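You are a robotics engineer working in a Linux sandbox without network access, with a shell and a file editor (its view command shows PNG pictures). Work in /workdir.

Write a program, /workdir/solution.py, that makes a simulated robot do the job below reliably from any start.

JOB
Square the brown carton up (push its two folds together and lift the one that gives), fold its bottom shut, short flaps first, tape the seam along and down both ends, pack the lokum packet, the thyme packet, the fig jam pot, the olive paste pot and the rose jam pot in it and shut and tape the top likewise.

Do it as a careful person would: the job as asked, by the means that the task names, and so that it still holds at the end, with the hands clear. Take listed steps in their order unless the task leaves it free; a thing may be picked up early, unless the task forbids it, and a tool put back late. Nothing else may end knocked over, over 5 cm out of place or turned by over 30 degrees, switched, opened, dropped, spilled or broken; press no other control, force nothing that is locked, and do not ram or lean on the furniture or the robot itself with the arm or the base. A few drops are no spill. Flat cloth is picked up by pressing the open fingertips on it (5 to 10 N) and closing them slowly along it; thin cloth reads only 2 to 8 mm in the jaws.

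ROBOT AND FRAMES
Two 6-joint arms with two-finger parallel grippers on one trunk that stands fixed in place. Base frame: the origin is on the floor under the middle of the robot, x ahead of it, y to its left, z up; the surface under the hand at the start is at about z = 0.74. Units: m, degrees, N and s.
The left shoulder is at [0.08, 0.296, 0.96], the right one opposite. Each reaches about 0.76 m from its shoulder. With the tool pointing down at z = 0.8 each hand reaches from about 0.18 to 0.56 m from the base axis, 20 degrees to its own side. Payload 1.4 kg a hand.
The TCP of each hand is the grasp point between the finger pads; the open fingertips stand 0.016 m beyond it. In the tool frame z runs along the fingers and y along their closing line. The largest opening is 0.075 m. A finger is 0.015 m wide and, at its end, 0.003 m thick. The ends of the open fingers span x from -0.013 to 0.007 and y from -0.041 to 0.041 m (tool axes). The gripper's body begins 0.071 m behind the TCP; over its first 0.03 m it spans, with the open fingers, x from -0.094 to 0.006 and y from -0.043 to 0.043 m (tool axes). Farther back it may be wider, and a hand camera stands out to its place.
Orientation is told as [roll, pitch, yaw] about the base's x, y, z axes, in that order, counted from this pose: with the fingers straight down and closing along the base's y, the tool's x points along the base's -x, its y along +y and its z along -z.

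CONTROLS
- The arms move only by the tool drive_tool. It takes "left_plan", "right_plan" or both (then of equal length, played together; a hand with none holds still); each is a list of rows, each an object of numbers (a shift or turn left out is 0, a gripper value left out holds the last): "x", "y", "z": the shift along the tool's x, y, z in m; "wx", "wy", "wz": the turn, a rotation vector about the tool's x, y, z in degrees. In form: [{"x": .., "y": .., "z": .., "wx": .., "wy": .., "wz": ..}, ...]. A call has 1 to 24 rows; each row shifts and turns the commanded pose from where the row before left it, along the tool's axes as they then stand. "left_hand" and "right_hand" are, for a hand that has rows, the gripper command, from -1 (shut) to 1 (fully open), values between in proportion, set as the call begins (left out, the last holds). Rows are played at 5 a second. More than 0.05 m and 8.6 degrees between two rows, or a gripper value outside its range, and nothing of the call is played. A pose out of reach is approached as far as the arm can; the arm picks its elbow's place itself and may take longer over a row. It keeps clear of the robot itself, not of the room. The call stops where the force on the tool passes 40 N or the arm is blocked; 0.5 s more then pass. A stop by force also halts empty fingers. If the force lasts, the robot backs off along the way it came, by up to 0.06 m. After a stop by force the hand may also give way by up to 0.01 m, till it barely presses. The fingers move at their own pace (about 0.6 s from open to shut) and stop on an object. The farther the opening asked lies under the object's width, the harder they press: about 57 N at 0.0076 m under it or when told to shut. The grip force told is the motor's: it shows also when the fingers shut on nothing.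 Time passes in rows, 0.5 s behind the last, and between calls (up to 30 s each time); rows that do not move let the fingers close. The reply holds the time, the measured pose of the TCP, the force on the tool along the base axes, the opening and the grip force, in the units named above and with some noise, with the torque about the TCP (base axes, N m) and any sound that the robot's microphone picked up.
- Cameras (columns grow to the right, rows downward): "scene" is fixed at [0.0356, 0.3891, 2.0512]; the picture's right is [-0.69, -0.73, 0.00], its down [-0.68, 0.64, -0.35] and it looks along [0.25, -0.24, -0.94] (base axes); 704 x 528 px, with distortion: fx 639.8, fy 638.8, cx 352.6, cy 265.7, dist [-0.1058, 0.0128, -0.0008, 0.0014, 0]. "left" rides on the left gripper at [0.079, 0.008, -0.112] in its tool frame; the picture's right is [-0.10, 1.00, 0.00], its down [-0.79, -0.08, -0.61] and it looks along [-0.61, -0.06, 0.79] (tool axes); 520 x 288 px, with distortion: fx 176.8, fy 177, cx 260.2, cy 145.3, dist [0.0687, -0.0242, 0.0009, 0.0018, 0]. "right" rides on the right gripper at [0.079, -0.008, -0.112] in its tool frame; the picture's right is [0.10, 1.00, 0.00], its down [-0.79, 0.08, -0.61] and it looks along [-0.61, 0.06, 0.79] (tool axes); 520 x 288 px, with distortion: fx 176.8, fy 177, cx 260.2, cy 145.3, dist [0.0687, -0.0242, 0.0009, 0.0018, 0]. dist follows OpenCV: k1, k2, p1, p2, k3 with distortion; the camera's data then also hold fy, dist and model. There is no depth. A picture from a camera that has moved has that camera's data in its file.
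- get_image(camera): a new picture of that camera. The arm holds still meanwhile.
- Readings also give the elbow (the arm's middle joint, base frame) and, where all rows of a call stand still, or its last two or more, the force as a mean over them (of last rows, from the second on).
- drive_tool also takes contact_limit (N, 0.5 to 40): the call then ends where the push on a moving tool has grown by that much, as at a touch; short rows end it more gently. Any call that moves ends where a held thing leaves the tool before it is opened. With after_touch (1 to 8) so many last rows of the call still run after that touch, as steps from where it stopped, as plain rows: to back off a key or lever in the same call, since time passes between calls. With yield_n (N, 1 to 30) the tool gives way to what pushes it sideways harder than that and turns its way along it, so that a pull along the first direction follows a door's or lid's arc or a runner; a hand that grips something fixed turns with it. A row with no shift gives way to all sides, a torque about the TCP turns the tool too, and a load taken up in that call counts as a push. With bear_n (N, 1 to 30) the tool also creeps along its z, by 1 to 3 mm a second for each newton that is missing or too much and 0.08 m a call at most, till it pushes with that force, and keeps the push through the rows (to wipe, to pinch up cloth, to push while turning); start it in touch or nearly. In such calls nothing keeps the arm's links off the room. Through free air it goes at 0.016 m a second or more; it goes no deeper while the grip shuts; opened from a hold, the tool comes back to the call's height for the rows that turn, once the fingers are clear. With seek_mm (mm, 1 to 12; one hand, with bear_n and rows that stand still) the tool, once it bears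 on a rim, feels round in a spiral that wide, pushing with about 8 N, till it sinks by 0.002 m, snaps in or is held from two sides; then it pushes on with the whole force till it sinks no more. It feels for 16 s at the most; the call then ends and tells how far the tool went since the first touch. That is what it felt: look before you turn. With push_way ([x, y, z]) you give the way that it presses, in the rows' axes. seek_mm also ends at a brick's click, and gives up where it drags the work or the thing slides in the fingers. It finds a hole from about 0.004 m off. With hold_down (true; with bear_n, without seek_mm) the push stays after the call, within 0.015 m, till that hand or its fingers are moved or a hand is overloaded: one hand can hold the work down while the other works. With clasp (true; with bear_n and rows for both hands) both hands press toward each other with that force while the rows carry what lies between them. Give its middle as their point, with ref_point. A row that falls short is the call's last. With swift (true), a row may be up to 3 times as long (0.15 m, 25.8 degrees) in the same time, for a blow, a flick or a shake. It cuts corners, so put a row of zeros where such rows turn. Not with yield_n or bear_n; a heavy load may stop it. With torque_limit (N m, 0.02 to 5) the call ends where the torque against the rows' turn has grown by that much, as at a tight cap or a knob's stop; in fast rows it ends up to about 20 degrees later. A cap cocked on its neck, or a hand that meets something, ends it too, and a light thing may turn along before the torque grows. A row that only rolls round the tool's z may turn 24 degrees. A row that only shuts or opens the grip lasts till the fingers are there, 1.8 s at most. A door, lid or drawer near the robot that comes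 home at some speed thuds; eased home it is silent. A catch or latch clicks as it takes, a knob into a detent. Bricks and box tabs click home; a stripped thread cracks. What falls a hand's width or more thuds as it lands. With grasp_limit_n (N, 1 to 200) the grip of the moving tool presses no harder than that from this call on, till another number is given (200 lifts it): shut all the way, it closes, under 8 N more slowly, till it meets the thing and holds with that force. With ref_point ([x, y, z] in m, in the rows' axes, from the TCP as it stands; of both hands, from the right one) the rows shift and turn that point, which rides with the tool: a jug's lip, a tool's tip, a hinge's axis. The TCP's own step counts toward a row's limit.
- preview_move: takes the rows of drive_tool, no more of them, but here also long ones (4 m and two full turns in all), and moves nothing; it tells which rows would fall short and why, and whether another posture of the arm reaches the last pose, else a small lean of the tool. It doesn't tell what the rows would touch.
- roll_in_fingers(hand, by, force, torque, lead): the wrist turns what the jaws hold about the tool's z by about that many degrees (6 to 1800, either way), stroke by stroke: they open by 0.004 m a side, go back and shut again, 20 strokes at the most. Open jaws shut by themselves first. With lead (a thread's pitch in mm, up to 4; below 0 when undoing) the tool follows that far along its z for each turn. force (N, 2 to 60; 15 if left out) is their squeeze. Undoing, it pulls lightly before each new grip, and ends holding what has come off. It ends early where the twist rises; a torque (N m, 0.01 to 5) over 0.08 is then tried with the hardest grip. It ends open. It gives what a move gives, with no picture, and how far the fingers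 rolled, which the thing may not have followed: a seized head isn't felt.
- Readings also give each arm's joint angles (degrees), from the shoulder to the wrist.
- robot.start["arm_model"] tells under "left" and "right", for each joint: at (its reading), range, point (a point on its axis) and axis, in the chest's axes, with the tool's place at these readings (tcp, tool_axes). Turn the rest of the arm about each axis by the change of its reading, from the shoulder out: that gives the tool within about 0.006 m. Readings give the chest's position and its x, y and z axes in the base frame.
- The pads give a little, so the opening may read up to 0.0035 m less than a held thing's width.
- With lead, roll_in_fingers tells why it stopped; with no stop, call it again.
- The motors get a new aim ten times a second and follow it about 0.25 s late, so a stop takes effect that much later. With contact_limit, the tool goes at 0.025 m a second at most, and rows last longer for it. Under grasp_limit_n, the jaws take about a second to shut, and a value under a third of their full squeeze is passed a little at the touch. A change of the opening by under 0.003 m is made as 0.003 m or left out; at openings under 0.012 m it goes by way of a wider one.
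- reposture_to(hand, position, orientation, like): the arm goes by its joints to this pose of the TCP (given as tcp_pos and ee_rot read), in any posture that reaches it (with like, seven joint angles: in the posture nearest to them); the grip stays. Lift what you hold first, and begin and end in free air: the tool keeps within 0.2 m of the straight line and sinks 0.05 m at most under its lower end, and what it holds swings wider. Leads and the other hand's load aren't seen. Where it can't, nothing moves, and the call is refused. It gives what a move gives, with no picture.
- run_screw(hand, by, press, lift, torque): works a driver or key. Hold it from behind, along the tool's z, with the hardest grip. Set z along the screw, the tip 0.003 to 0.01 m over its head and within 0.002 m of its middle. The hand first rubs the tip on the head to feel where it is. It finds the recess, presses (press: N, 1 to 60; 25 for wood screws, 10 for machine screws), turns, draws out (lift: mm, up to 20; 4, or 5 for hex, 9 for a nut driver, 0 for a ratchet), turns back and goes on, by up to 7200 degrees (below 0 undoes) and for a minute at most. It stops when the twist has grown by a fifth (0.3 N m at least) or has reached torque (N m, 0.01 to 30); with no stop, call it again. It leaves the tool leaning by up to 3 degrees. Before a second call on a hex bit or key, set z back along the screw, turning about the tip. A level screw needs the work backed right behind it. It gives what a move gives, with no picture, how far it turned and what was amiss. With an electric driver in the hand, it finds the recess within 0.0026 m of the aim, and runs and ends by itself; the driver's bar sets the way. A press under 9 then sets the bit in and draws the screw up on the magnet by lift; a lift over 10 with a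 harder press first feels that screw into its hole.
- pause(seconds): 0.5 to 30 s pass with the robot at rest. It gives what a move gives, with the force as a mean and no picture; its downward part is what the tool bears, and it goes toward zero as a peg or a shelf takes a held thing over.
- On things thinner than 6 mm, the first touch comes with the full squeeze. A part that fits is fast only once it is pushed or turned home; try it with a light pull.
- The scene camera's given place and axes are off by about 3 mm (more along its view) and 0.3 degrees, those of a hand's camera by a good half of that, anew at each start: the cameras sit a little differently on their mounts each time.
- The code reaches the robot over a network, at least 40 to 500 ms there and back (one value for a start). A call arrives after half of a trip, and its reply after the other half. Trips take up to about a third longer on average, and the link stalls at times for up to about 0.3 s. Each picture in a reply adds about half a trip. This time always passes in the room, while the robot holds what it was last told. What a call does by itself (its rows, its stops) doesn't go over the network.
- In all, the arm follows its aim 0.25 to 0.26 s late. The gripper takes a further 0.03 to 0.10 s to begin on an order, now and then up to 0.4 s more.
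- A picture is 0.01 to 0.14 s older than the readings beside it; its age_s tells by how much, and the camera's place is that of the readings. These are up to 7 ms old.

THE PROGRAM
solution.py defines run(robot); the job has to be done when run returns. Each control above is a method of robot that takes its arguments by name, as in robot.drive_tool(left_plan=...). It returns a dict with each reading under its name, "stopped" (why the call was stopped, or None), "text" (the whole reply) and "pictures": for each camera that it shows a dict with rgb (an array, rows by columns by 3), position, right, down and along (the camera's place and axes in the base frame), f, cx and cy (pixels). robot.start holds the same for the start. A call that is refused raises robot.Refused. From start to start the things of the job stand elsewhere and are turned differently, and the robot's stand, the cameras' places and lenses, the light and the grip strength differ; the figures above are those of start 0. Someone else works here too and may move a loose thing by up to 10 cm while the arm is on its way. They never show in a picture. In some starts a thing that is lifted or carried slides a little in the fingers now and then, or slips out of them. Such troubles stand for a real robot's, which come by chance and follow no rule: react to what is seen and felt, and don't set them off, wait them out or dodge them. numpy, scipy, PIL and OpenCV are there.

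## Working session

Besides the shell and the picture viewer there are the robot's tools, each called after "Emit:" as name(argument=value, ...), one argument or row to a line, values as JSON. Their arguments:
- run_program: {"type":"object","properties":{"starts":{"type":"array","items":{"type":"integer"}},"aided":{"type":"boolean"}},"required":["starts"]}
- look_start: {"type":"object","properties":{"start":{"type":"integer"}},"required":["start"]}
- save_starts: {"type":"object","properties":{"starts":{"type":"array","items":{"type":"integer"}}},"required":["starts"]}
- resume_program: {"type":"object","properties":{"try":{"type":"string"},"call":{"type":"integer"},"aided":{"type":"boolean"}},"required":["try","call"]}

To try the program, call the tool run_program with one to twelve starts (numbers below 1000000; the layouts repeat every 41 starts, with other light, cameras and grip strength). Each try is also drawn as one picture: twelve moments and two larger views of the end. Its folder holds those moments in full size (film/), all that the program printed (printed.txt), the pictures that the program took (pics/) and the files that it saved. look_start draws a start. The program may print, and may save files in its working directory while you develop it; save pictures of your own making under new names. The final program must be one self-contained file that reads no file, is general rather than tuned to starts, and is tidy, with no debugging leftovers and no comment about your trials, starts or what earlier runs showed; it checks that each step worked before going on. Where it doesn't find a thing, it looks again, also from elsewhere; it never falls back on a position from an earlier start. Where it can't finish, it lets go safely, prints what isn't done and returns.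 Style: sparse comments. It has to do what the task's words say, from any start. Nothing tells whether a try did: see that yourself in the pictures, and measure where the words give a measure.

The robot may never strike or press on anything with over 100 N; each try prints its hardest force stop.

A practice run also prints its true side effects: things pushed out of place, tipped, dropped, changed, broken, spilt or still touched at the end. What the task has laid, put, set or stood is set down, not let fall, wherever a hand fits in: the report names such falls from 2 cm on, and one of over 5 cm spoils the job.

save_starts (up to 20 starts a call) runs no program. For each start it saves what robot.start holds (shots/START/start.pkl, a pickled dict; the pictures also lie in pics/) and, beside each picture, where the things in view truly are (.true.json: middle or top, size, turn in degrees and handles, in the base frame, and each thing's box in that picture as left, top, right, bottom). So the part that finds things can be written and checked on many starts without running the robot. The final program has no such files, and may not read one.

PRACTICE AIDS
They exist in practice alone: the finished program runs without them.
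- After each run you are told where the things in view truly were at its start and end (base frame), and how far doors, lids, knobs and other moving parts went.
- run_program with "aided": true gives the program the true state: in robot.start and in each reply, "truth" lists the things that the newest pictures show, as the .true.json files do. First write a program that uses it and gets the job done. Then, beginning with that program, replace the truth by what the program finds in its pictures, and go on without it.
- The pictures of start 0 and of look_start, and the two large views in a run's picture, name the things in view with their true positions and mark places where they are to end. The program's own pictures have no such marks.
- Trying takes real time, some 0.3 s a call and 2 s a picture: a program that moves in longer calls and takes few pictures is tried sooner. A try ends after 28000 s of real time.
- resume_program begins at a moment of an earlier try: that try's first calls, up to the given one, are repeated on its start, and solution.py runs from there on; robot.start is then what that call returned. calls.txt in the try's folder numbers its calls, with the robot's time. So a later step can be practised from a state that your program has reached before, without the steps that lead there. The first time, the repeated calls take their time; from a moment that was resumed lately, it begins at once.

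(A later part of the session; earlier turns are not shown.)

```bash
cd /workdir && cat core.py carton.py
```

```text
from functools import lru_cache, partial
from itertools import product

import numpy as np
import cv2
from scipy import ndimage as ndi
from scipy.optimize import least_squares
from scipy.spatial.transform import Rotation

X, Y, Z = np.eye(3)
TABLE = 0.74
SIDE = {'left': 1, 'right': -1}


class Trouble(Exception):
    pass


def V(*a):
    return np.array(a, float)


def unit(v):
    return np.asarray(v, float) / np.linalg.norm(v)


def sind(a):
    return np.sin(np.radians(a))


def cosd(a):
    return np.cos(np.radians(a))


def wrap(a, period=360):
    return (a + period / 2) % period - period / 2


def heading(v):
    return np.degrees(np.arctan2(v[1], v[0]))


def turn(v):
    return cv2.Rodrigues(np.radians(np.asarray(v, float)))[0]


def turn_of(R):
    return Rotation.from_matrix(R).as_rotvec(degrees=True)


def rx(a):
    c, s = cosd(a), sind(a)
    return np.array([[1, 0, 0], [0, c, -s], [0, s, c]])


def ry(a):
    c, s = cosd(a), sind(a)
    return np.array([[c, 0, s], [0, 1, 0], [-s, 0, c]])


def rz(a):
    c, s = cosd(a), sind(a)
    return np.array([[c, -s, 0], [s, c, 0], [0, 0, 1]])


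def axes(z, x=None, y=None):
    z = unit(z)
    if y is None:
        y = np.cross(z, x)
    y = unit(y - z * np.dot(y, z))
    return np.column_stack([np.cross(y, z), y, z])


class Pose:
    def __init__(self, p=(0, 0, 0), R=np.eye(3)):
        self.p, self.R = np.array(p, float), np.array(R, float)

    def __matmul__(self, other):
        if isinstance(other, Pose):
            return Pose(self.p + self.R @ other.p, self.R @ other.R)
        return np.asarray(other, float) @ self.R.T + self.p

    def __add__(self, shift):
        return Pose(self.p + shift, self.R)

    def __sub__(self, shift):
        return Pose(self.p - shift, self.R)

    @property
    def yaw(self):
        return heading(self.R[:, 0])

    def inv(self):
        return Pose(-self.R.T @ self.p, self.R.T)

    def toward(self, other, t):
        return Pose(self.p + t * (other.p - self.p), self.R @ turn(t * turn_of(self.R.T @ other.R)))

    def gap(self, other):
        return np.linalg.norm(self.p - other.p), np.linalg.norm(turn_of(self.R.T @ other.R))


# ---------------------------------------------------------------- arms

DOWN = np.diag([-1.0, 1.0, -1.0])
TIP = V(-0.003, 0, 0.016)
WRIST_TO_TCP = V(0.044, 0, 0.1664)
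UPPER, FORE = 0.264, V(0.245, 0, 0.06)
LOW, HIGH = V(-148, -88, 2, -88, 2, -118), V(173, 118, 175, 88, 178, 118)
STIFFNESS = V(80, 80, 80, 10, 10, 10)
FRICTION = V(0.35, 0.6, 0.45, 0.42, 0.5, 0.42)
WEIGHTS = V(14.4, 9.6, 4.6, 3.9, 7.8)
FLEX, PLAY, LAG = V(0, 0.045, 0.01, 0.27, 0.25, 0.27), V(0, 0, 0, 0.17, 0.13, 0.1), V(0.15, 0.05, 0, 0, 0.05, 0.04)
# Joint offsets, the base's tilt and shift, and the camera's turn and shift on its mount.
ARM_SPREAD = V(0.7, 1, 1, 4, 2, 2, 0.5, 0.5, 0.012, 0.008, 0.008, 0.17, 0.17, 0.17, 0.002, 0.002, 0.002)


def leaning(azimuth, lean):
    """The tool pointing down and, by the lean, toward the azimuth, with the camera underneath."""
    return rz(azimuth) @ ry(-lean) @ DOWN


def tip_at(p, R, tip=TIP):
    return Pose(p - R @ tip, R)


def chain(hand, q):
    """The tool's pose, and each joint's point and axis."""
    s = SIDE[hand]
    A = rz(-s * q[0])
    base = V(0.06, 0.3 * s, 0.96)
    shoulder = base + 0.02 * A[:, 0]
    elbow = shoulder + A @ ry(q[1]) @ V(0, 0, UPPER)
    knuckle = elbow + A @ ry(q[1] + q[2] - 90) @ FORE
    B = A @ ry(q[1] + q[2] + q[3] - 180)
    wrist = knuckle - 0.074 * B[:, 2]
    R = B @ rx(s * (q[4] - 90)) @ rz(s * q[5]) @ DOWN
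    points = np.array([base, shoulder, elbow, knuckle, wrist, wrist])
    spins = np.array([-s * Z, A[:, 1], A[:, 1], A[:, 1], s * B[:, 0], -s * R[:, 2]])
    return Pose(wrist + R @ WRIST_TO_TCP, R), points, spins


def forward(hand, q):
    return chain(hand, q)[0]


def solve(hand, pose):
    """The joint angles for a pose, and the degrees left to the nearest limit."""
    s = SIDE[hand]
    w = pose.p - pose.R @ WRIST_TO_TCP - V(0.06, 0.3 * s, 0.96)
    swing = heading(w)
    M = rz(-swing) @ pose.R @ DOWN
    pitch = np.degrees(np.arctan2(M[0, 2], M[2, 2]))
    lean = -np.degrees(np.arcsin(np.clip(M[1, 2], -1, 1)))
    roll = np.degrees(np.arctan2(M[1, 0], M[1, 1]))
    r = np.hypot(w[0], w[1]) - 0.02 + 0.074 * sind(pitch)
    h = w[2] + 0.074 * cosd(pitch)
    d, fore = np.hypot(r, h), np.linalg.norm(FORE)

    def corner(a, b, c):
        return np.degrees(np.arccos(np.clip((a * a + b * b - c * c) / (2 * a * b), -1, 1)))

    elbow = 180 - corner(UPPER, fore, d) + heading(FORE[[0, 2]])
    shoulder = np.degrees(np.arctan2(r, h)) - corner(UPPER, d, fore)
    q = V(-s * swing, shoulder, elbow, wrap(pitch + 180 - shoulder - elbow), 90 + s * lean, s * roll)
    return q, min((q - LOW).min(), (HIGH - q).min(), (0.509 - d) * 500)


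def torques(hand, q, force, at=TIP):
    pose, points, spins = chain(hand, q)
    return np.cross(spins, pose @ at - points) @ force


def own_weight(hand, q):
    pose, points, spins = chain(hand, q)
    centres = np.vstack([(points[1:4] + points[2:5]) / 2, points[4], pose @ V(-0.04, 0, -0.09)])
    levers = centres[:, None] - points
    return WEIGHTS @ (np.tri(5, 6, 1) * (spins[:, 1] * levers[..., 0] - spins[:, 0] * levers[..., 1]))


class Aim:
    """A true pose of the tool, with the force that its point `at` is to exert."""

    def __init__(self, pose, force=(0, 0, 0), at=TIP):
        self.pose, self.force, self.at = pose, np.array(force, float), at


class Arm:
    def __init__(self, hand):
        self.hand = hand
        self.errors = np.zeros(len(ARM_SPREAD))
        self.foot = V(0.06, 0.3 * SIDE[hand], 0.96)
        self.base = Pose()
        self.q = self.load = None
        self.lag = np.zeros(6)
        self.aim = Aim(Pose())

    def calibrate(self, errors):
        self.errors = errors
        self.base = Pose(self.foot + errors[8:11], turn([*errors[6:8], 0])) @ Pose(-self.foot)

    def read(self, reply):
        rot = Rotation.from_euler('xyz', reply[self.hand + '_ee_rot'], degrees=True).as_matrix()
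        self.said = Pose(reply[self.hand + '_tcp_pos'], rot @ DOWN)
        q = np.delete(np.array(reply[self.hand + '_joint angles'], float), 2)
        if self.q is not None:
            self.lag = np.clip(self.lag + q - self.q, -LAG, LAG)
        self.q = q
        self.width = reply[self.hand + '_gripper_width']
        self.felt = np.array(reply[self.hand + '_ft_force'])

    def solve(self, pose):
        return solve(self.hand, self.base.inv() @ pose)[0]

    def forward(self, q):
        return self.base @ forward(self.hand, q)

    def effort(self, q, aim):
        """The joints' torques for the aim's force and for what the hand holds."""
        torque = torques(self.hand, q, aim.force, aim.at)
        return torque + torques(self.hand, q, self.load[0] * Z, self.load[1]) if self.load else torque

    def give(self, q, effort):
        """How far the links stand off the motors under load."""
        torque = own_weight(self.hand, q) - effort
        return FLEX * torque + PLAY * np.tanh(torque / 0.1)

    @property
    def joints(self):
        return self.q + self.errors[:6] - self.lag + self.give(self.q, self.effort(self.q, self.aim))

    @property
    def pose(self):
        return self.forward(self.joints)

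    @property
    def tip(self):
        return self.pose @ TIP

    def rebase(self):
        """Takes the present pose as the aim."""
        self.aim = Aim(Pose())
        self.aim = Aim(self.pose)
        self.wanted = self.q.copy()

    def restart(self):
        self.rebase()
        self.sent = self.said
        self.drag, self.trim = np.zeros((2, 6))

    def lack(self):
        """The force that the hand still lacks to be at its aim."""
        pose, points, spins = chain(self.hand, self.joints)
        J = np.cross(spins, pose @ self.aim.at - points)
        miss = self.aim.pose @ self.aim.at - self.pose @ self.aim.at
        return np.linalg.solve(J.T @ (J / STIFFNESS[:, None]) + 3e-4 * np.eye(3), miss)

    def command(self, aim, wanted, drag):
        """The motors' pose for an aim: offsets, friction and give are allowed for."""
        true = self.solve(aim.pose)
        effort = self.effort(true, aim)
        q = true - self.errors[:6] - self.give(true, effort)
        drag = np.clip(drag + 2 * (q - wanted), -FRICTION, FRICTION)
        motors = np.clip(q + drag + self.trim + np.degrees(effort / STIFFNESS), LOW + 0.5, HIGH - 0.5)
        motors[2] = max(motors[2], 31)
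        return forward(self.hand, motors), q, drag

    def room(self, pose):
        """Degrees left to the nearest limit."""
        q, room = solve(self.hand, self.base.inv() @ pose)
        q = q - self.errors[:6]
        return min(room + 3, (q - LOW).min(), (HIGH - q).min(), (q[2] - 31) / 2)


def row(a, b):
    step = a.inv() @ b
    return dict(zip(('x', 'y', 'z', 'wx', 'wy', 'wz'), map(float, np.r_[step.p, turn_of(step.R)])))


class Rig:
    def __init__(self, robot):
        self.robot = robot
        self.arms = {hand: Arm(hand) for hand in SIDE}
        self.left, self.right = self.arms['left'], self.arms['right']
        self.take(robot.start)
        for arm in self.arms.values():
            arm.restart()

    def take(self, reply):
        self.reply = reply
        for arm in self.arms.values():
            arm.read(reply)

    def between(self, hand, a, b, t, joints):
        if joints:
            arm = self.arms[hand]
            pose = arm.forward((1 - t) * arm.solve(a.pose) + t * arm.solve(b.pose))
        else:
            pose = a.pose.toward(b.pose, t)
        return Aim(pose, a.force + t * (b.force - a.force), b.at if b.force.any() else a.at)

    def move(self, left=None, right=None, speed=0.15, spin=35, joints=False, wait=0, grip=None, **options):
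        """Takes the hands through their aims, both in step. False if the robot stopped short."""
        ways = {hand: [a if isinstance(a, Aim) else Aim(a) for a in (way if isinstance(way, list) else [way])]
                for hand, way in (('left', left), ('right', right)) if way is not None}
        state = {hand: (self.arms[hand].aim, self.arms[hand].sent, self.arms[hand].wanted, self.arms[hand].drag)
                 for hand in ways}
        steps = []
        for k in range(len(next(iter(ways.values())))):
            count = 1
            for hand, way in ways.items():
                shift, angle = state[hand][0].pose.gap(way[k].pose)
                push = np.linalg.norm(state[hand][0].force - way[k].force)
                count = max(count, int(np.ceil(max(5 * shift / speed, 5 * angle / spin, push / 3) - 1e-6)))
            for _ in range(12):
                now, part = state, []
                for i in range(1, count + 1):
                    new = {}
                    for hand, way in ways.items():
                        aim = self.between(hand, state[hand][0], way[k], i / count, joints)
                        new[hand] = (aim,) + self.arms[hand].command(aim, *now[hand][2:])
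                    part.append(({hand: row(now[hand][1], new[hand][1]) for hand in ways}, new))
                    worst = max(max(now[hand][1].gap(new[hand][1]) / V(0.048, 8.4)) for hand in ways)
                    now = new
                    if worst > 1:
                        break
                else:
                    break
                count = int(count * 1.3) + 1
            else:
                raise Trouble('the arm has no way there')
            steps += part
            state = now
        steps += [({hand: {'x': 0.0} for hand in ways}, state)] * wait
        size = int(np.ceil(len(steps) / np.ceil(len(steps) / 24)))
        for first in range(0, len(steps), size):
            part = steps[first:first + size]
            call = {hand + '_plan': [rows[hand] for rows, _ in part] for hand in ways}
            call.update({hand + '_hand': float(np.clip(width / 0.0375 - 1, -1, 1)) for hand, width in (grip or {}).items()})
            self.take(self.robot.drive_tool(**call, **options))
            if self.reply['stopped']:
                for hand in ways:
                    self.arms[hand].restart()
                return False
            if 'out of reach' in self.reply['text']:
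                for hand in ways:
                    self.anchor(hand)
                return False
            for hand in ways:
                arm = self.arms[hand]
                arm.aim, arm.sent, arm.wanted, arm.drag = part[-1][1][hand]
        return True

    def anchor(self, hand):
        """Makes the motors' aim known again."""
        arm = self.arms[hand]
        pose = arm.said
        rot = Rotation.from_matrix(pose.R @ DOWN).as_euler('xyz', degrees=True)
        self.take(self.robot.reposture_to(hand=hand, position=pose.p.tolist(), orientation=rot.tolist(),
                                          like=np.insert(arm.q, 2, 0).tolist()))
        arm.restart()
        arm.sent = pose

    def jaws(self, hand, width, force=None):
        options = {} if force is None else {'grasp_limit_n': force}
        self.move(**{hand: self.arms[hand].aim}, wait=3 if force is None else 6, grip={hand: width}, **options)
        return self.arms[hand].width

    def settle(self, *hands):
        """In free air: takes out what is left of the joints' error."""
        for hand in hands:
            arm = self.arms[hand]
            error = arm.wanted - arm.q
            far = np.abs(error) > 0.15
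            same = np.sign(error) == np.sign(arm.drag)
            arm.trim = np.clip(arm.trim + np.where(far & same, error, 0.5 * error * far), -1.5, 1.5)
            arm.drag = np.where(far, np.sign(error) * FRICTION, arm.drag)
        self.move(**{hand: self.arms[hand].aim for hand in hands}, wait=1)
from core import *

# ---------------------------------------------------------------- the carton

LONG, WIDE, WALL, CARD, FLAP, SLOT = 0.2, 0.14, 0.102, 0.0035, 0.071, 0.003
WALLS = ('front', 'far', 'back', 'near')


def on_table(x, y, yaw):
    return Pose((x, y, TABLE), rz(yaw))


def place_of(pose):
    return V(*pose.p[:2], pose.yaw)


class Carton:
    """Lying on its front wall, standing on its open lower flaps, or standing on its sealed bottom.

    Standing, its x runs from the front wall to the back wall and its y from the far wall to the near wall.
    Its state is its place, the angle between its walls, and how far each upper flap is folded in.
    """

    def __init__(self, stance, state):
        self.stance, self.state = stance, np.array(state, float)
        self.place, self.angle = self.state[:3], self.state[3]
        self.flaps = dict(zip(WALLS, self.state[4:]))
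        self.frame = on_table(*self.place)
        if stance == 'lying':
            self.pose = self.frame @ Pose((0, 0, CARD + WIDE * sind(self.angle) / 2), ry(-90))
        else:
            self.pose = self.frame + (WALL / 2 + (FLAP if stance == 'open' else 0.0015)) * Z
        self.rim = self.pose.p[2] + WALL / 2 - TABLE

    def but(self, place=None, angle=None, keep=None, **flaps):
        """The same with some changes; the wall to keep stays where it is."""
        place, angle = self.place if place is None else place, self.angle if angle is None else angle
        new = Carton(self.stance, [*place, angle, *{**self.flaps, **flaps}.values()])
        return new.but(new.place + (self.hinge(keep).p - new.hinge(keep).p) * V(1, 1, 0)) if keep else new

    def hinge(self, wall, end=1):
        """The crease of a wall's upper flap: x inward, y along it, z along the wall."""
        slant = V(sind(self.angle), -cosd(self.angle), 0)
        middle, inward = {'front': (-WIDE / 2 * slant, 0), 'far': (-LONG / 2 * Y, self.angle),
                          'back': (WIDE / 2 * slant, 180), 'near': (LONG / 2 * Y, self.angle + 180)}[wall]
        return self.pose @ Pose(middle + end * (WALL / 2 - 0.004 * (wall in ('far', 'near'))) * Z, rz(inward))

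    def plates(self):
        """Each wall with its upper and its lower flap, as poses and half sizes."""
        boxes = []
        for wall, length in zip(WALLS, (LONG, WIDE, LONG, WIDE)):
            upper, lower = self.hinge(wall), self.hinge(wall, -1)
            height, flap = np.linalg.norm(upper.p - lower.p), V(CARD / 2, length / 2 - SLOT, FLAP / 2)
            boxes += [(lower @ Pose((-CARD / 2, 0, height / 2)), V(CARD / 2, length / 2, height / 2)),
                      (upper @ Pose(R=ry(self.flaps[wall])) @ Pose((-CARD / 2, 0, FLAP / 2)), flap),
                      (lower @ Pose(R=ry(-90 * (self.stance == 'sealed'))) @ Pose((-CARD / 2, 0, -FLAP / 2)), flap)]
        return boxes
```

```bash
cd /workdir && cat plan.py work.py
```

```text
from carton import *

# ---------------------------------------------------------------- keeping clear

TRUNK = [(Pose((0.04, 0, 0.875)), V(0.112, 0.42, 0.011)), (Pose((-0.04, 0, 1.2)), V(0.04, 0.04, 0.35))]
TOP = (Pose((0.7, 0, TABLE - 0.5)), V(0.56, 1, 0.5))
FINGER = np.array([[-0.003, 0.002, 0.009, 0.008], [-0.008, 0.004, -0.008, 0.014], [-0.014, 0.007, -0.028, 0.02],
                   [-0.008, 0.014, -0.058, 0.018], [-0.04, 0.013, -0.052, 0.02], [-0.072, 0.013, -0.064, 0.02]])
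PALM = np.array([[-0.015, 0.025, -0.085, 0.022], [-0.015, -0.025, -0.085, 0.022], [-0.072, 0.025, -0.085, 0.022],
                 [-0.072, -0.025, -0.085, 0.022], [-0.044, 0, -0.115, 0.036], [-0.044, 0, -0.1664, 0.04],
                 [0.085, 0, -0.118, 0.022], [0.035, 0, -0.115, 0.018]])
LINKS = np.array([[1 - t, t, 0, 0] for t in (0.33, 0.67, 1)] + [[0, 1 - t, t, 0] for t in (0.2, 0.4, 0.6, 0.8, 1)]
                 + [[0, 0, 0.5, 0.5]])
FINGERTIPS = [0, 1, 6, 7]


def hand_balls(width):
    finger = FINGER + V(0, width / 2, 0, 0)
    return np.vstack([finger, finger * V(1, -1, 1, 1), PALM])


def placed(pose, balls):
    return np.column_stack([pose @ balls[:, :3], balls[:, 3]])


def arm_balls(arm, q, balls):
    pose, points, spins = chain(arm.hand, q)
    links = np.column_stack([LINKS @ points[1:5], np.full(len(LINKS), 0.043)])
    motor = np.append(points[4] + 0.055 * SIDE[arm.hand] * spins[4], 0.036)
    return placed(arm.base, np.vstack([placed(pose, balls), links, motor]))


def box_balls(pose, half, size=0.035):
    counts = np.ceil(half / size).astype(int)
    grid = np.meshgrid(*[((np.arange(n) + 0.5) / n * 2 - 1) * h for n, h in zip(counts, half)])
    centres = pose @ np.column_stack([part.ravel() for part in grid])
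    return np.column_stack([centres, np.full(len(centres), 0.85 * np.linalg.norm(half / counts))])


class Space:
    def __init__(self, boxes, balls=None):
        self.p = np.array([pose.p for pose, _ in boxes])
        self.R = np.array([pose.R for pose, _ in boxes])
        self.half = np.array([half for _, half in boxes])
        self.balls = balls

    def clearance(self, balls):
        """For each ball, its distance to the nearest thing."""
        over = np.abs(np.einsum('nbi,bij->nbj', balls[:, None, :3] - self.p, self.R)) - self.half
        gap = (np.linalg.norm(np.maximum(over, 0), axis=2) + np.minimum(over.max(2), 0)).min(1)
        if self.balls is not None:
            apart = np.linalg.norm(balls[:, None, :3] - self.balls[:, :3], axis=2) - self.balls[:, 3]
            gap = np.minimum(gap, apart.min(1))
        return gap - balls[:, 3]


def find_way(arm, start, goal, space, balls, margin=0.02):
    """Joint angles to pass through between two postures."""
    weight = V(1, 1, 0.8, 0.5, 0.5, 0.3)
    ends = [space.clearance(arm_balls(arm, q, balls)) for q in (start, goal)]

    def span(a, b):
        return np.linalg.norm((a - b) * weight)

    def clear(q):
        need = margin
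        for end, gap in zip((start, goal), ends):
            need = np.minimum(need, gap - 0.003 + 0.001 * span(q, end))
        return (space.clearance(arm_balls(arm, q, balls)) >= need).all()

    def free(a, b):
        steps = np.linspace(a, b, int(span(a, b) / 2.5) + 2)
        return all(clear(q) for q in np.vstack([steps[2::4], steps[::4], steps[1::2]]))

    if free(start, goal):
        return [goal]
    rng = np.random.default_rng(0)
    low, high = LOW + 6 + V(0, 0, 34, 0, 0, 0), HIGH - 6
    trees = [[[start]], [[goal]]]
    for attempt in range(1500):
        mine, other = trees[attempt % 2], trees[1 - attempt % 2]
        aim = np.clip(start + rng.random() * (goal - start) + rng.normal(0, 10 + attempt / 30, 6) / weight, low, high)
        base = min(mine, key=lambda way: span(way[-1], aim))
        q = base[-1] + (aim - base[-1]) * min(1, 25 / span(base[-1], aim))
        if not clear(q) or not free(base[-1], q):
            continue
        mine.append(base + [q])
        meet = min(other, key=lambda way: span(way[-1], q))
        if free(q, meet[-1]):
            way = mine[-1] + meet[::-1]
            way = way[::-1] if attempt % 2 else way
            short = []
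            while len(way) > 1:
                way = way[next(k for k in range(len(way) - 1, 0, -1) if k == 1 or free(way[0], way[k])):]
                short.append(way[0])
            return short
    raise Trouble(f'the {arm.hand} arm finds no free way')
from room import *

# ---------------------------------------------------------------- moving about and looking round

NOTHING = np.zeros((0, 4))


def pose_of(aim):
    return aim.pose if isinstance(aim, Aim) else aim


def across(v, way):
    return v - way * (way @ v) / (way @ way + 1e-9)


def lookouts(hand, mount):
    """Postures to look from, with their cameras' places and axes."""
    rng, found = np.random.default_rng(1), []
    while len(found) < 2500:
        R = leaning(rng.uniform(-180, 180), rng.uniform(0, 75)) @ rz(rng.uniform(-180, 180))
        pose = Pose(rng.uniform((0.2, -0.2, 0.8), (0.62, 0.65, 1.1)) * V(1, SIDE[hand], 1), R)
        q, room = solve(hand, pose)
        if room > 12 and q[2] > 45:
            found.append((q, (pose @ mount).p, (pose @ mount).R))
    return [np.array(column) for column in zip(*found)]


def in_sight(places, frames, points):
    """The share of the points that each hand camera shows past its own fingers."""
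    x, y, z = np.einsum('cpi,cij->jcp', points - places[:, None], frames)
    return ((z > 0.08) & (abs(x) < 1.25 * z) & (y > -0.72 * z) & (y < np.where(abs(x) < 0.55 * z, -0.1, 0.65) * z)).mean(1)


class Worker:
    def __init__(self, robot):
        self.robot, self.rig = robot, Rig(robot)
        self.arms, self.left, self.right = self.rig.arms, self.rig.left, self.rig.right
        self.eyes = Eyes(self.rig)
        self.lookouts = {hand: lookouts(hand, self.eyes.mounts[hand]) for hand in SIDE}
        self.held = {hand: NOTHING for hand in SIDE}
        self.things = {'table': [TOP], 'unknown': [(Pose((0.6, 0, TABLE)), V(0.46, 0.9, 0.07)), (Pose((0.83, -0.15, TABLE)), V(0.3, 0.5, 0.3))]}
        self.places, self.carton, self.bias, self.led = {}, None, dict.fromkeys(SIDE, 0), {}

    def move(self, hand, *aims, **options):
        self.bias[hand] = 0
        self.led.pop(hand, None)
        return self.rig.move(**{hand: list(aims)}, **options)

    def space(self, hand=None, skip=(), more=(), passing=()):
        """What the hand has to keep clear of, the other arm on its way included; without a hand, the room alone."""
        boxes = [*TRUNK, *more] + [box for name, boxes in self.things.items() if name not in skip for box in boxes]
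        boxes += [(on_table(*place), BULK[name]) for name, place in self.places.items() if name not in skip]
        if self.carton and 'carton' not in skip:
            boxes += self.carton.plates()
        others = [np.vstack([self.balls(other, pose_of(aim)) for aim in [self.arms[other].aim, *passing]])
                  for other in SIDE if hand not in (other, None)]
        return Space(boxes, *others)

    def balls(self, hand, pose, width=None):
        arm = self.arms[hand]
        return arm_balls(arm, arm.solve(pose), np.vstack([hand_balls(arm.width if width is None else width), self.held[hand]]))

    def margin(self, hand, aims, width, space):
        """The least of the degrees to the joints' limits and the millimetres to the room, fingertips aside."""
        arm, poses = self.arms[hand], [pose_of(aim) for aim in aims]
        room = min(arm.room(pose) for pose in poses)
        if room < 0:
            return room - 100
        return min(room, min(1000 * np.delete(space.clearance(self.balls(hand, pose, width)), FINGERTIPS).min() + 4 for pose in poses))

    def choose(self, hand, options, aims, width=0, space=None, cost=lambda option: 0, ample=14):
        """The option whose aims the arm reaches best."""
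        space, best = space or self.space(skip=['carton']), (-np.inf, None, None)
        for option in sorted(options, key=cost):
            if ample - cost(option) <= best[0]:
                break
            margin = self.margin(hand, aims(option), width, space)
            best = max(best, (min(margin, ample) - cost(option), margin, option), key=lambda entry: entry[0])
        if best[1] < 0:
            raise Trouble(f'the {hand} hand cannot get there')
        return best[2]

    def travel(self, hand, goal, width=None, skip=(), margin=0.02):
        arm = self.arms[hand]
        balls = np.vstack([hand_balls(max(arm.width, width or 0)), self.held[hand]])
        grip = {} if width is None else {hand: width}
        for _ in range(2):
            way = find_way(arm, arm.solve(arm.aim.pose), arm.solve(pose_of(goal)), self.space(hand, skip), balls, margin)
            if self.move(hand, *map(arm.forward, way), joints=True, speed=0.22, spin=40, grip=grip):
                return
        raise Trouble(f'the {hand} arm is stopped on its way')

    def approach(self, hand, options, aims, width, look, **how):
        """Goes to the first aim of the best option and looks; anew if the thing has been moved meanwhile."""
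        for _ in range(4):
            option = self.choose(hand, options, aims, width, **how)
            start = pose_of(aims(option)[0])
            self.travel(hand, start, width)
            look()
            if start.gap(pose_of(aims(option)[0]))[0] < 0.02:
                return option
        raise Trouble('the thing does not stay in its place')

    def reach(self, hand, pose, within=0.0015, speed=0.06):
        """Gets the fingertips to a pose in free air exactly."""
        self.move(hand, pose, speed=speed, wait=1)
        for _ in range(3):
            if np.linalg.norm(self.arms[hand].tip - pose @ TIP) > within:
                self.rig.settle(hand)

    def follow(self, speed=0.04, drag=0, **ways):
        """Takes the hands through their aims against a drag, and takes out the error across each aim's force."""
        for aims in zip(*ways.values()):
            aims, sent = dict(zip(ways, aims)), {}
            for hand, aim in aims.items():
                step = across(aim.pose @ aim.at - self.led.get(hand, self.arms[hand].aim.pose) @ aim.at, aim.force)
                sent[hand] = Aim(aim.pose + self.bias[hand], aim.force + drag * step / max(np.linalg.norm(step), 0.005), aim.at)
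            self.rig.move(**sent, speed=speed, spin=25)
            for hand, aim in aims.items():
                miss = across(aim.pose @ aim.at - self.arms[hand].pose @ aim.at, aim.force)
                self.led[hand], self.bias[hand] = aim.pose, np.clip(self.bias[hand] + 0.6 * miss, -0.015, 0.015)

    def sweep(self, pushes, angles, force, most, braces={}):
        """Takes each hand through its aims push(angle, force), adding the force that it lacks to keep up. A brace pushes back."""
        extra = {hand: 0 for hand in pushes}
        for angle in angles:
            aims = {hand: push(angle, force(angle)) for hand, push in pushes.items()}
            total = {hand: aim.force + extra[hand] for hand, aim in aims.items()}
            total = {hand: f * min(1, most / (np.linalg.norm(f) + 1e-9)) for hand, f in total.items()}
            counter = 0.8 * sum(total.values()) * V(1, 1, 0)
            self.rig.move(**{hand: Aim(aims[hand].pose, f) for hand, f in total.items()},
                          **{hand: Aim(aim.pose, aim.force - counter) for hand, aim in braces.items()}, speed=0.07)
            extra = {hand: self.arms[hand].aim.force + 0.8 * self.arms[hand].lack() - aim.force for hand, aim in aims.items()}

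    @lru_cache(1)
    def slide_way(self, start, goal, half, skip):
        """Places to slide a thing through, clear of the others."""
        space = self.space(skip=('table', 'carton', *skip))
        outline = box_balls(Pose((0, 0, 0.01)), V(*half[:2], 0.001), 0.012)
        start, goal = V(*start), V(*goal[:2], start[2] + wrap(goal[2] - start[2]))
        ways = []
        for dx, dy, share in product((0, -0.03, 0.03, -0.06, 0.06), (0, -0.03, 0.03, -0.06, 0.06), (0.5, 0.15, 0.85)):
            middle = start + (goal - start) * V(0.5, 0.5, share) + V(dx, dy, 0)
            way = np.vstack([np.linspace(start, middle, 4), np.linspace(middle, goal, 4)[1:]])
            gaps = [space.clearance(placed(on_table(*place), outline)).min() for place in way]
            ways.append((np.minimum(gaps, 0.01).sum() - 0.05 * np.hypot(dx, dy) - 0.002 * abs(share - 0.5), way))
        return max(ways, key=lambda entry: entry[0])[1]

    def watch(self, hand, points, distance=0.33, berth=0.06, unlike=None):
        """Takes the hand to where its camera shows the points and the arm doesn't hide them from above."""
        arm, space = self.arms[hand], self.space(hand)
        joints, places, frames = self.lookouts[hand]
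        ways = points.mean(0) - places
        score = (in_sight(places, frames, points) - 3 * abs(np.linalg.norm(ways, axis=1) - distance) + 0.4 * np.minimum(-ways[:, 2] / distance, 0.7)
                 - 0.002 * np.abs(joints - arm.joints).max(1) + 1.5 * np.minimum(SIDE[hand] * -ways[:, 1], 0.1))
        if unlike is not None:
            score += 3 * np.minimum(np.linalg.norm(places - unlike, axis=1), 0.2)
        rays = points - self.eyes.scene.p
        rays /= np.linalg.norm(rays, axis=1, keepdims=True)
        best = (-np.inf, None)
        for k in np.argsort(-score):
            if score[k] < best[0]:
                break
            balls = arm_balls(arm, joints[k], hand_balls(0))
            if space.clearance(balls).min() > berth:
                hidden = np.linalg.norm(np.cross((balls[:, :3] - self.eyes.scene.p)[:, None], rays), axis=2) < balls[:, 3:] + 0.01
                best = max(best, (score[k] - hidden.any(0).mean(), k))
        self.travel(hand, arm.forward(joints[best[1]]), 0)

    def views(self, *cameras):
        return [self.eyes.view(camera) for camera in cameras or ('scene', 'left', 'right')]

    def park(self, hand):
        self.travel(hand, Pose((0.24, 0.55 * SIDE[hand], 1.0), leaning(55 * SIDE[hand], 15)), 0 if not len(self.held[hand]) else None, margin=0.03)

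    def tour(self, hand, marks, count=12):
        """Views of the marks from postures as unlike as can be."""
        arm, space = self.arms[hand], self.space(hand)
        joints, places, frames = self.lookouts[hand]
        share = [in_sight(places, frames, points) for points in marks]
        good = np.argsort(np.maximum(np.linalg.norm(places - marks[0].mean(0), axis=1), 0.55) - np.minimum(share[0], 0.5), kind='stable')[:400]
        good = [k for k in good if space.clearance(arm_balls(arm, joints[k], hand_balls(0))).min() > 0.05]
        chosen, apart = [], np.full(len(good), 200.0)
        for _ in range(count):
            chosen.append(good[np.argmax(apart * (1 + share[0][good] + share[1][good]))])
            apart = np.minimum(apart, np.linalg.norm((joints[good] - joints[chosen[-1]]) * V(1, 1, 1, 1, 1, 0.6), axis=1))
        views = []
        while chosen:
            chosen.sort(key=lambda k: -np.abs(joints[k] - arm.joints).max())
            self.travel(hand, arm.forward(joints[chosen.pop()]), 0, margin=0.035)
            views += self.views(hand)
        self.park(hand)
        return views

    def survey(self):
        """Finds the arms' errors. Gives the views that this took."""
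        for hand in SIDE:
            self.park(hand)
        views = self.views()
        self.eyes.learn_wood(views)
        leaflet = find_leaflet(views[:1], find_front(views[:1]))
        if leaflet is not None:
            self.things['unknown'][1:] = leaflet_boxes(leaflet)
        board = on_table(*(V(0.66, -0.15, 0) if leaflet is None else leaflet))
        marks = [board @ np.array([[x, y, 1.8 * x] for x in (0.02, 0.11) for y in (-0.15, 0, 0.15)]),
                 board @ np.array([[x, y, 0] for x in (-0.3, -0.12) for y in (-0.15, 0.15)])]
        for hand in SIDE:
            views += self.tour(hand, marks)
        self.eyes.learn_wood(views)
        matches = match_features(views)
        self.eyes.calibrate(views, matches, (0.1, 0.07, 0.05, 0.03, 0.02, 0.015, 0.01, 0.007))
        self.eyes.calibrate(views, matches, (0.012, 0.009, 0.006, 0.005, 0.004, 0.004), find_flat(views))
        for arm in self.arms.values():
            arm.rebase()
        return views

    def seek(self, what, hand, finder, middle, views=None):
        """What the finder makes of the views; where that is nothing, of wider ones from other places."""
        views = views or self.views('scene', hand)
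        for radius in (0.1, 0.14, 0.18, None):
            found = finder(views)
            if found is not None:
                return found
            if radius is None or len(self.held[hand]):
                raise Trouble(f'the {what} is not to be seen')
            self.watch(hand, ring(V(*middle[:2], TABLE), radius, 0.03), 0.25 + radius, unlike=self.eyes.place(hand, self.arms[hand].joints).p)
            views = self.views('scene', hand)

    def locate(self, name, hand, views=None, middle=None, radius=0.14):
        middle = self.places[name] if middle is None else middle
        self.places[name] = self.seek(name, hand, lambda views: find_thing(views, name, near(middle, radius)), middle, views)

    def see(self, *cameras, loose=()):
        """Finds the carton anew. The angles named as loose may be far from what was expected."""
        self.carton = fit_carton(self.views(*cameras), self.carton, loose)
```

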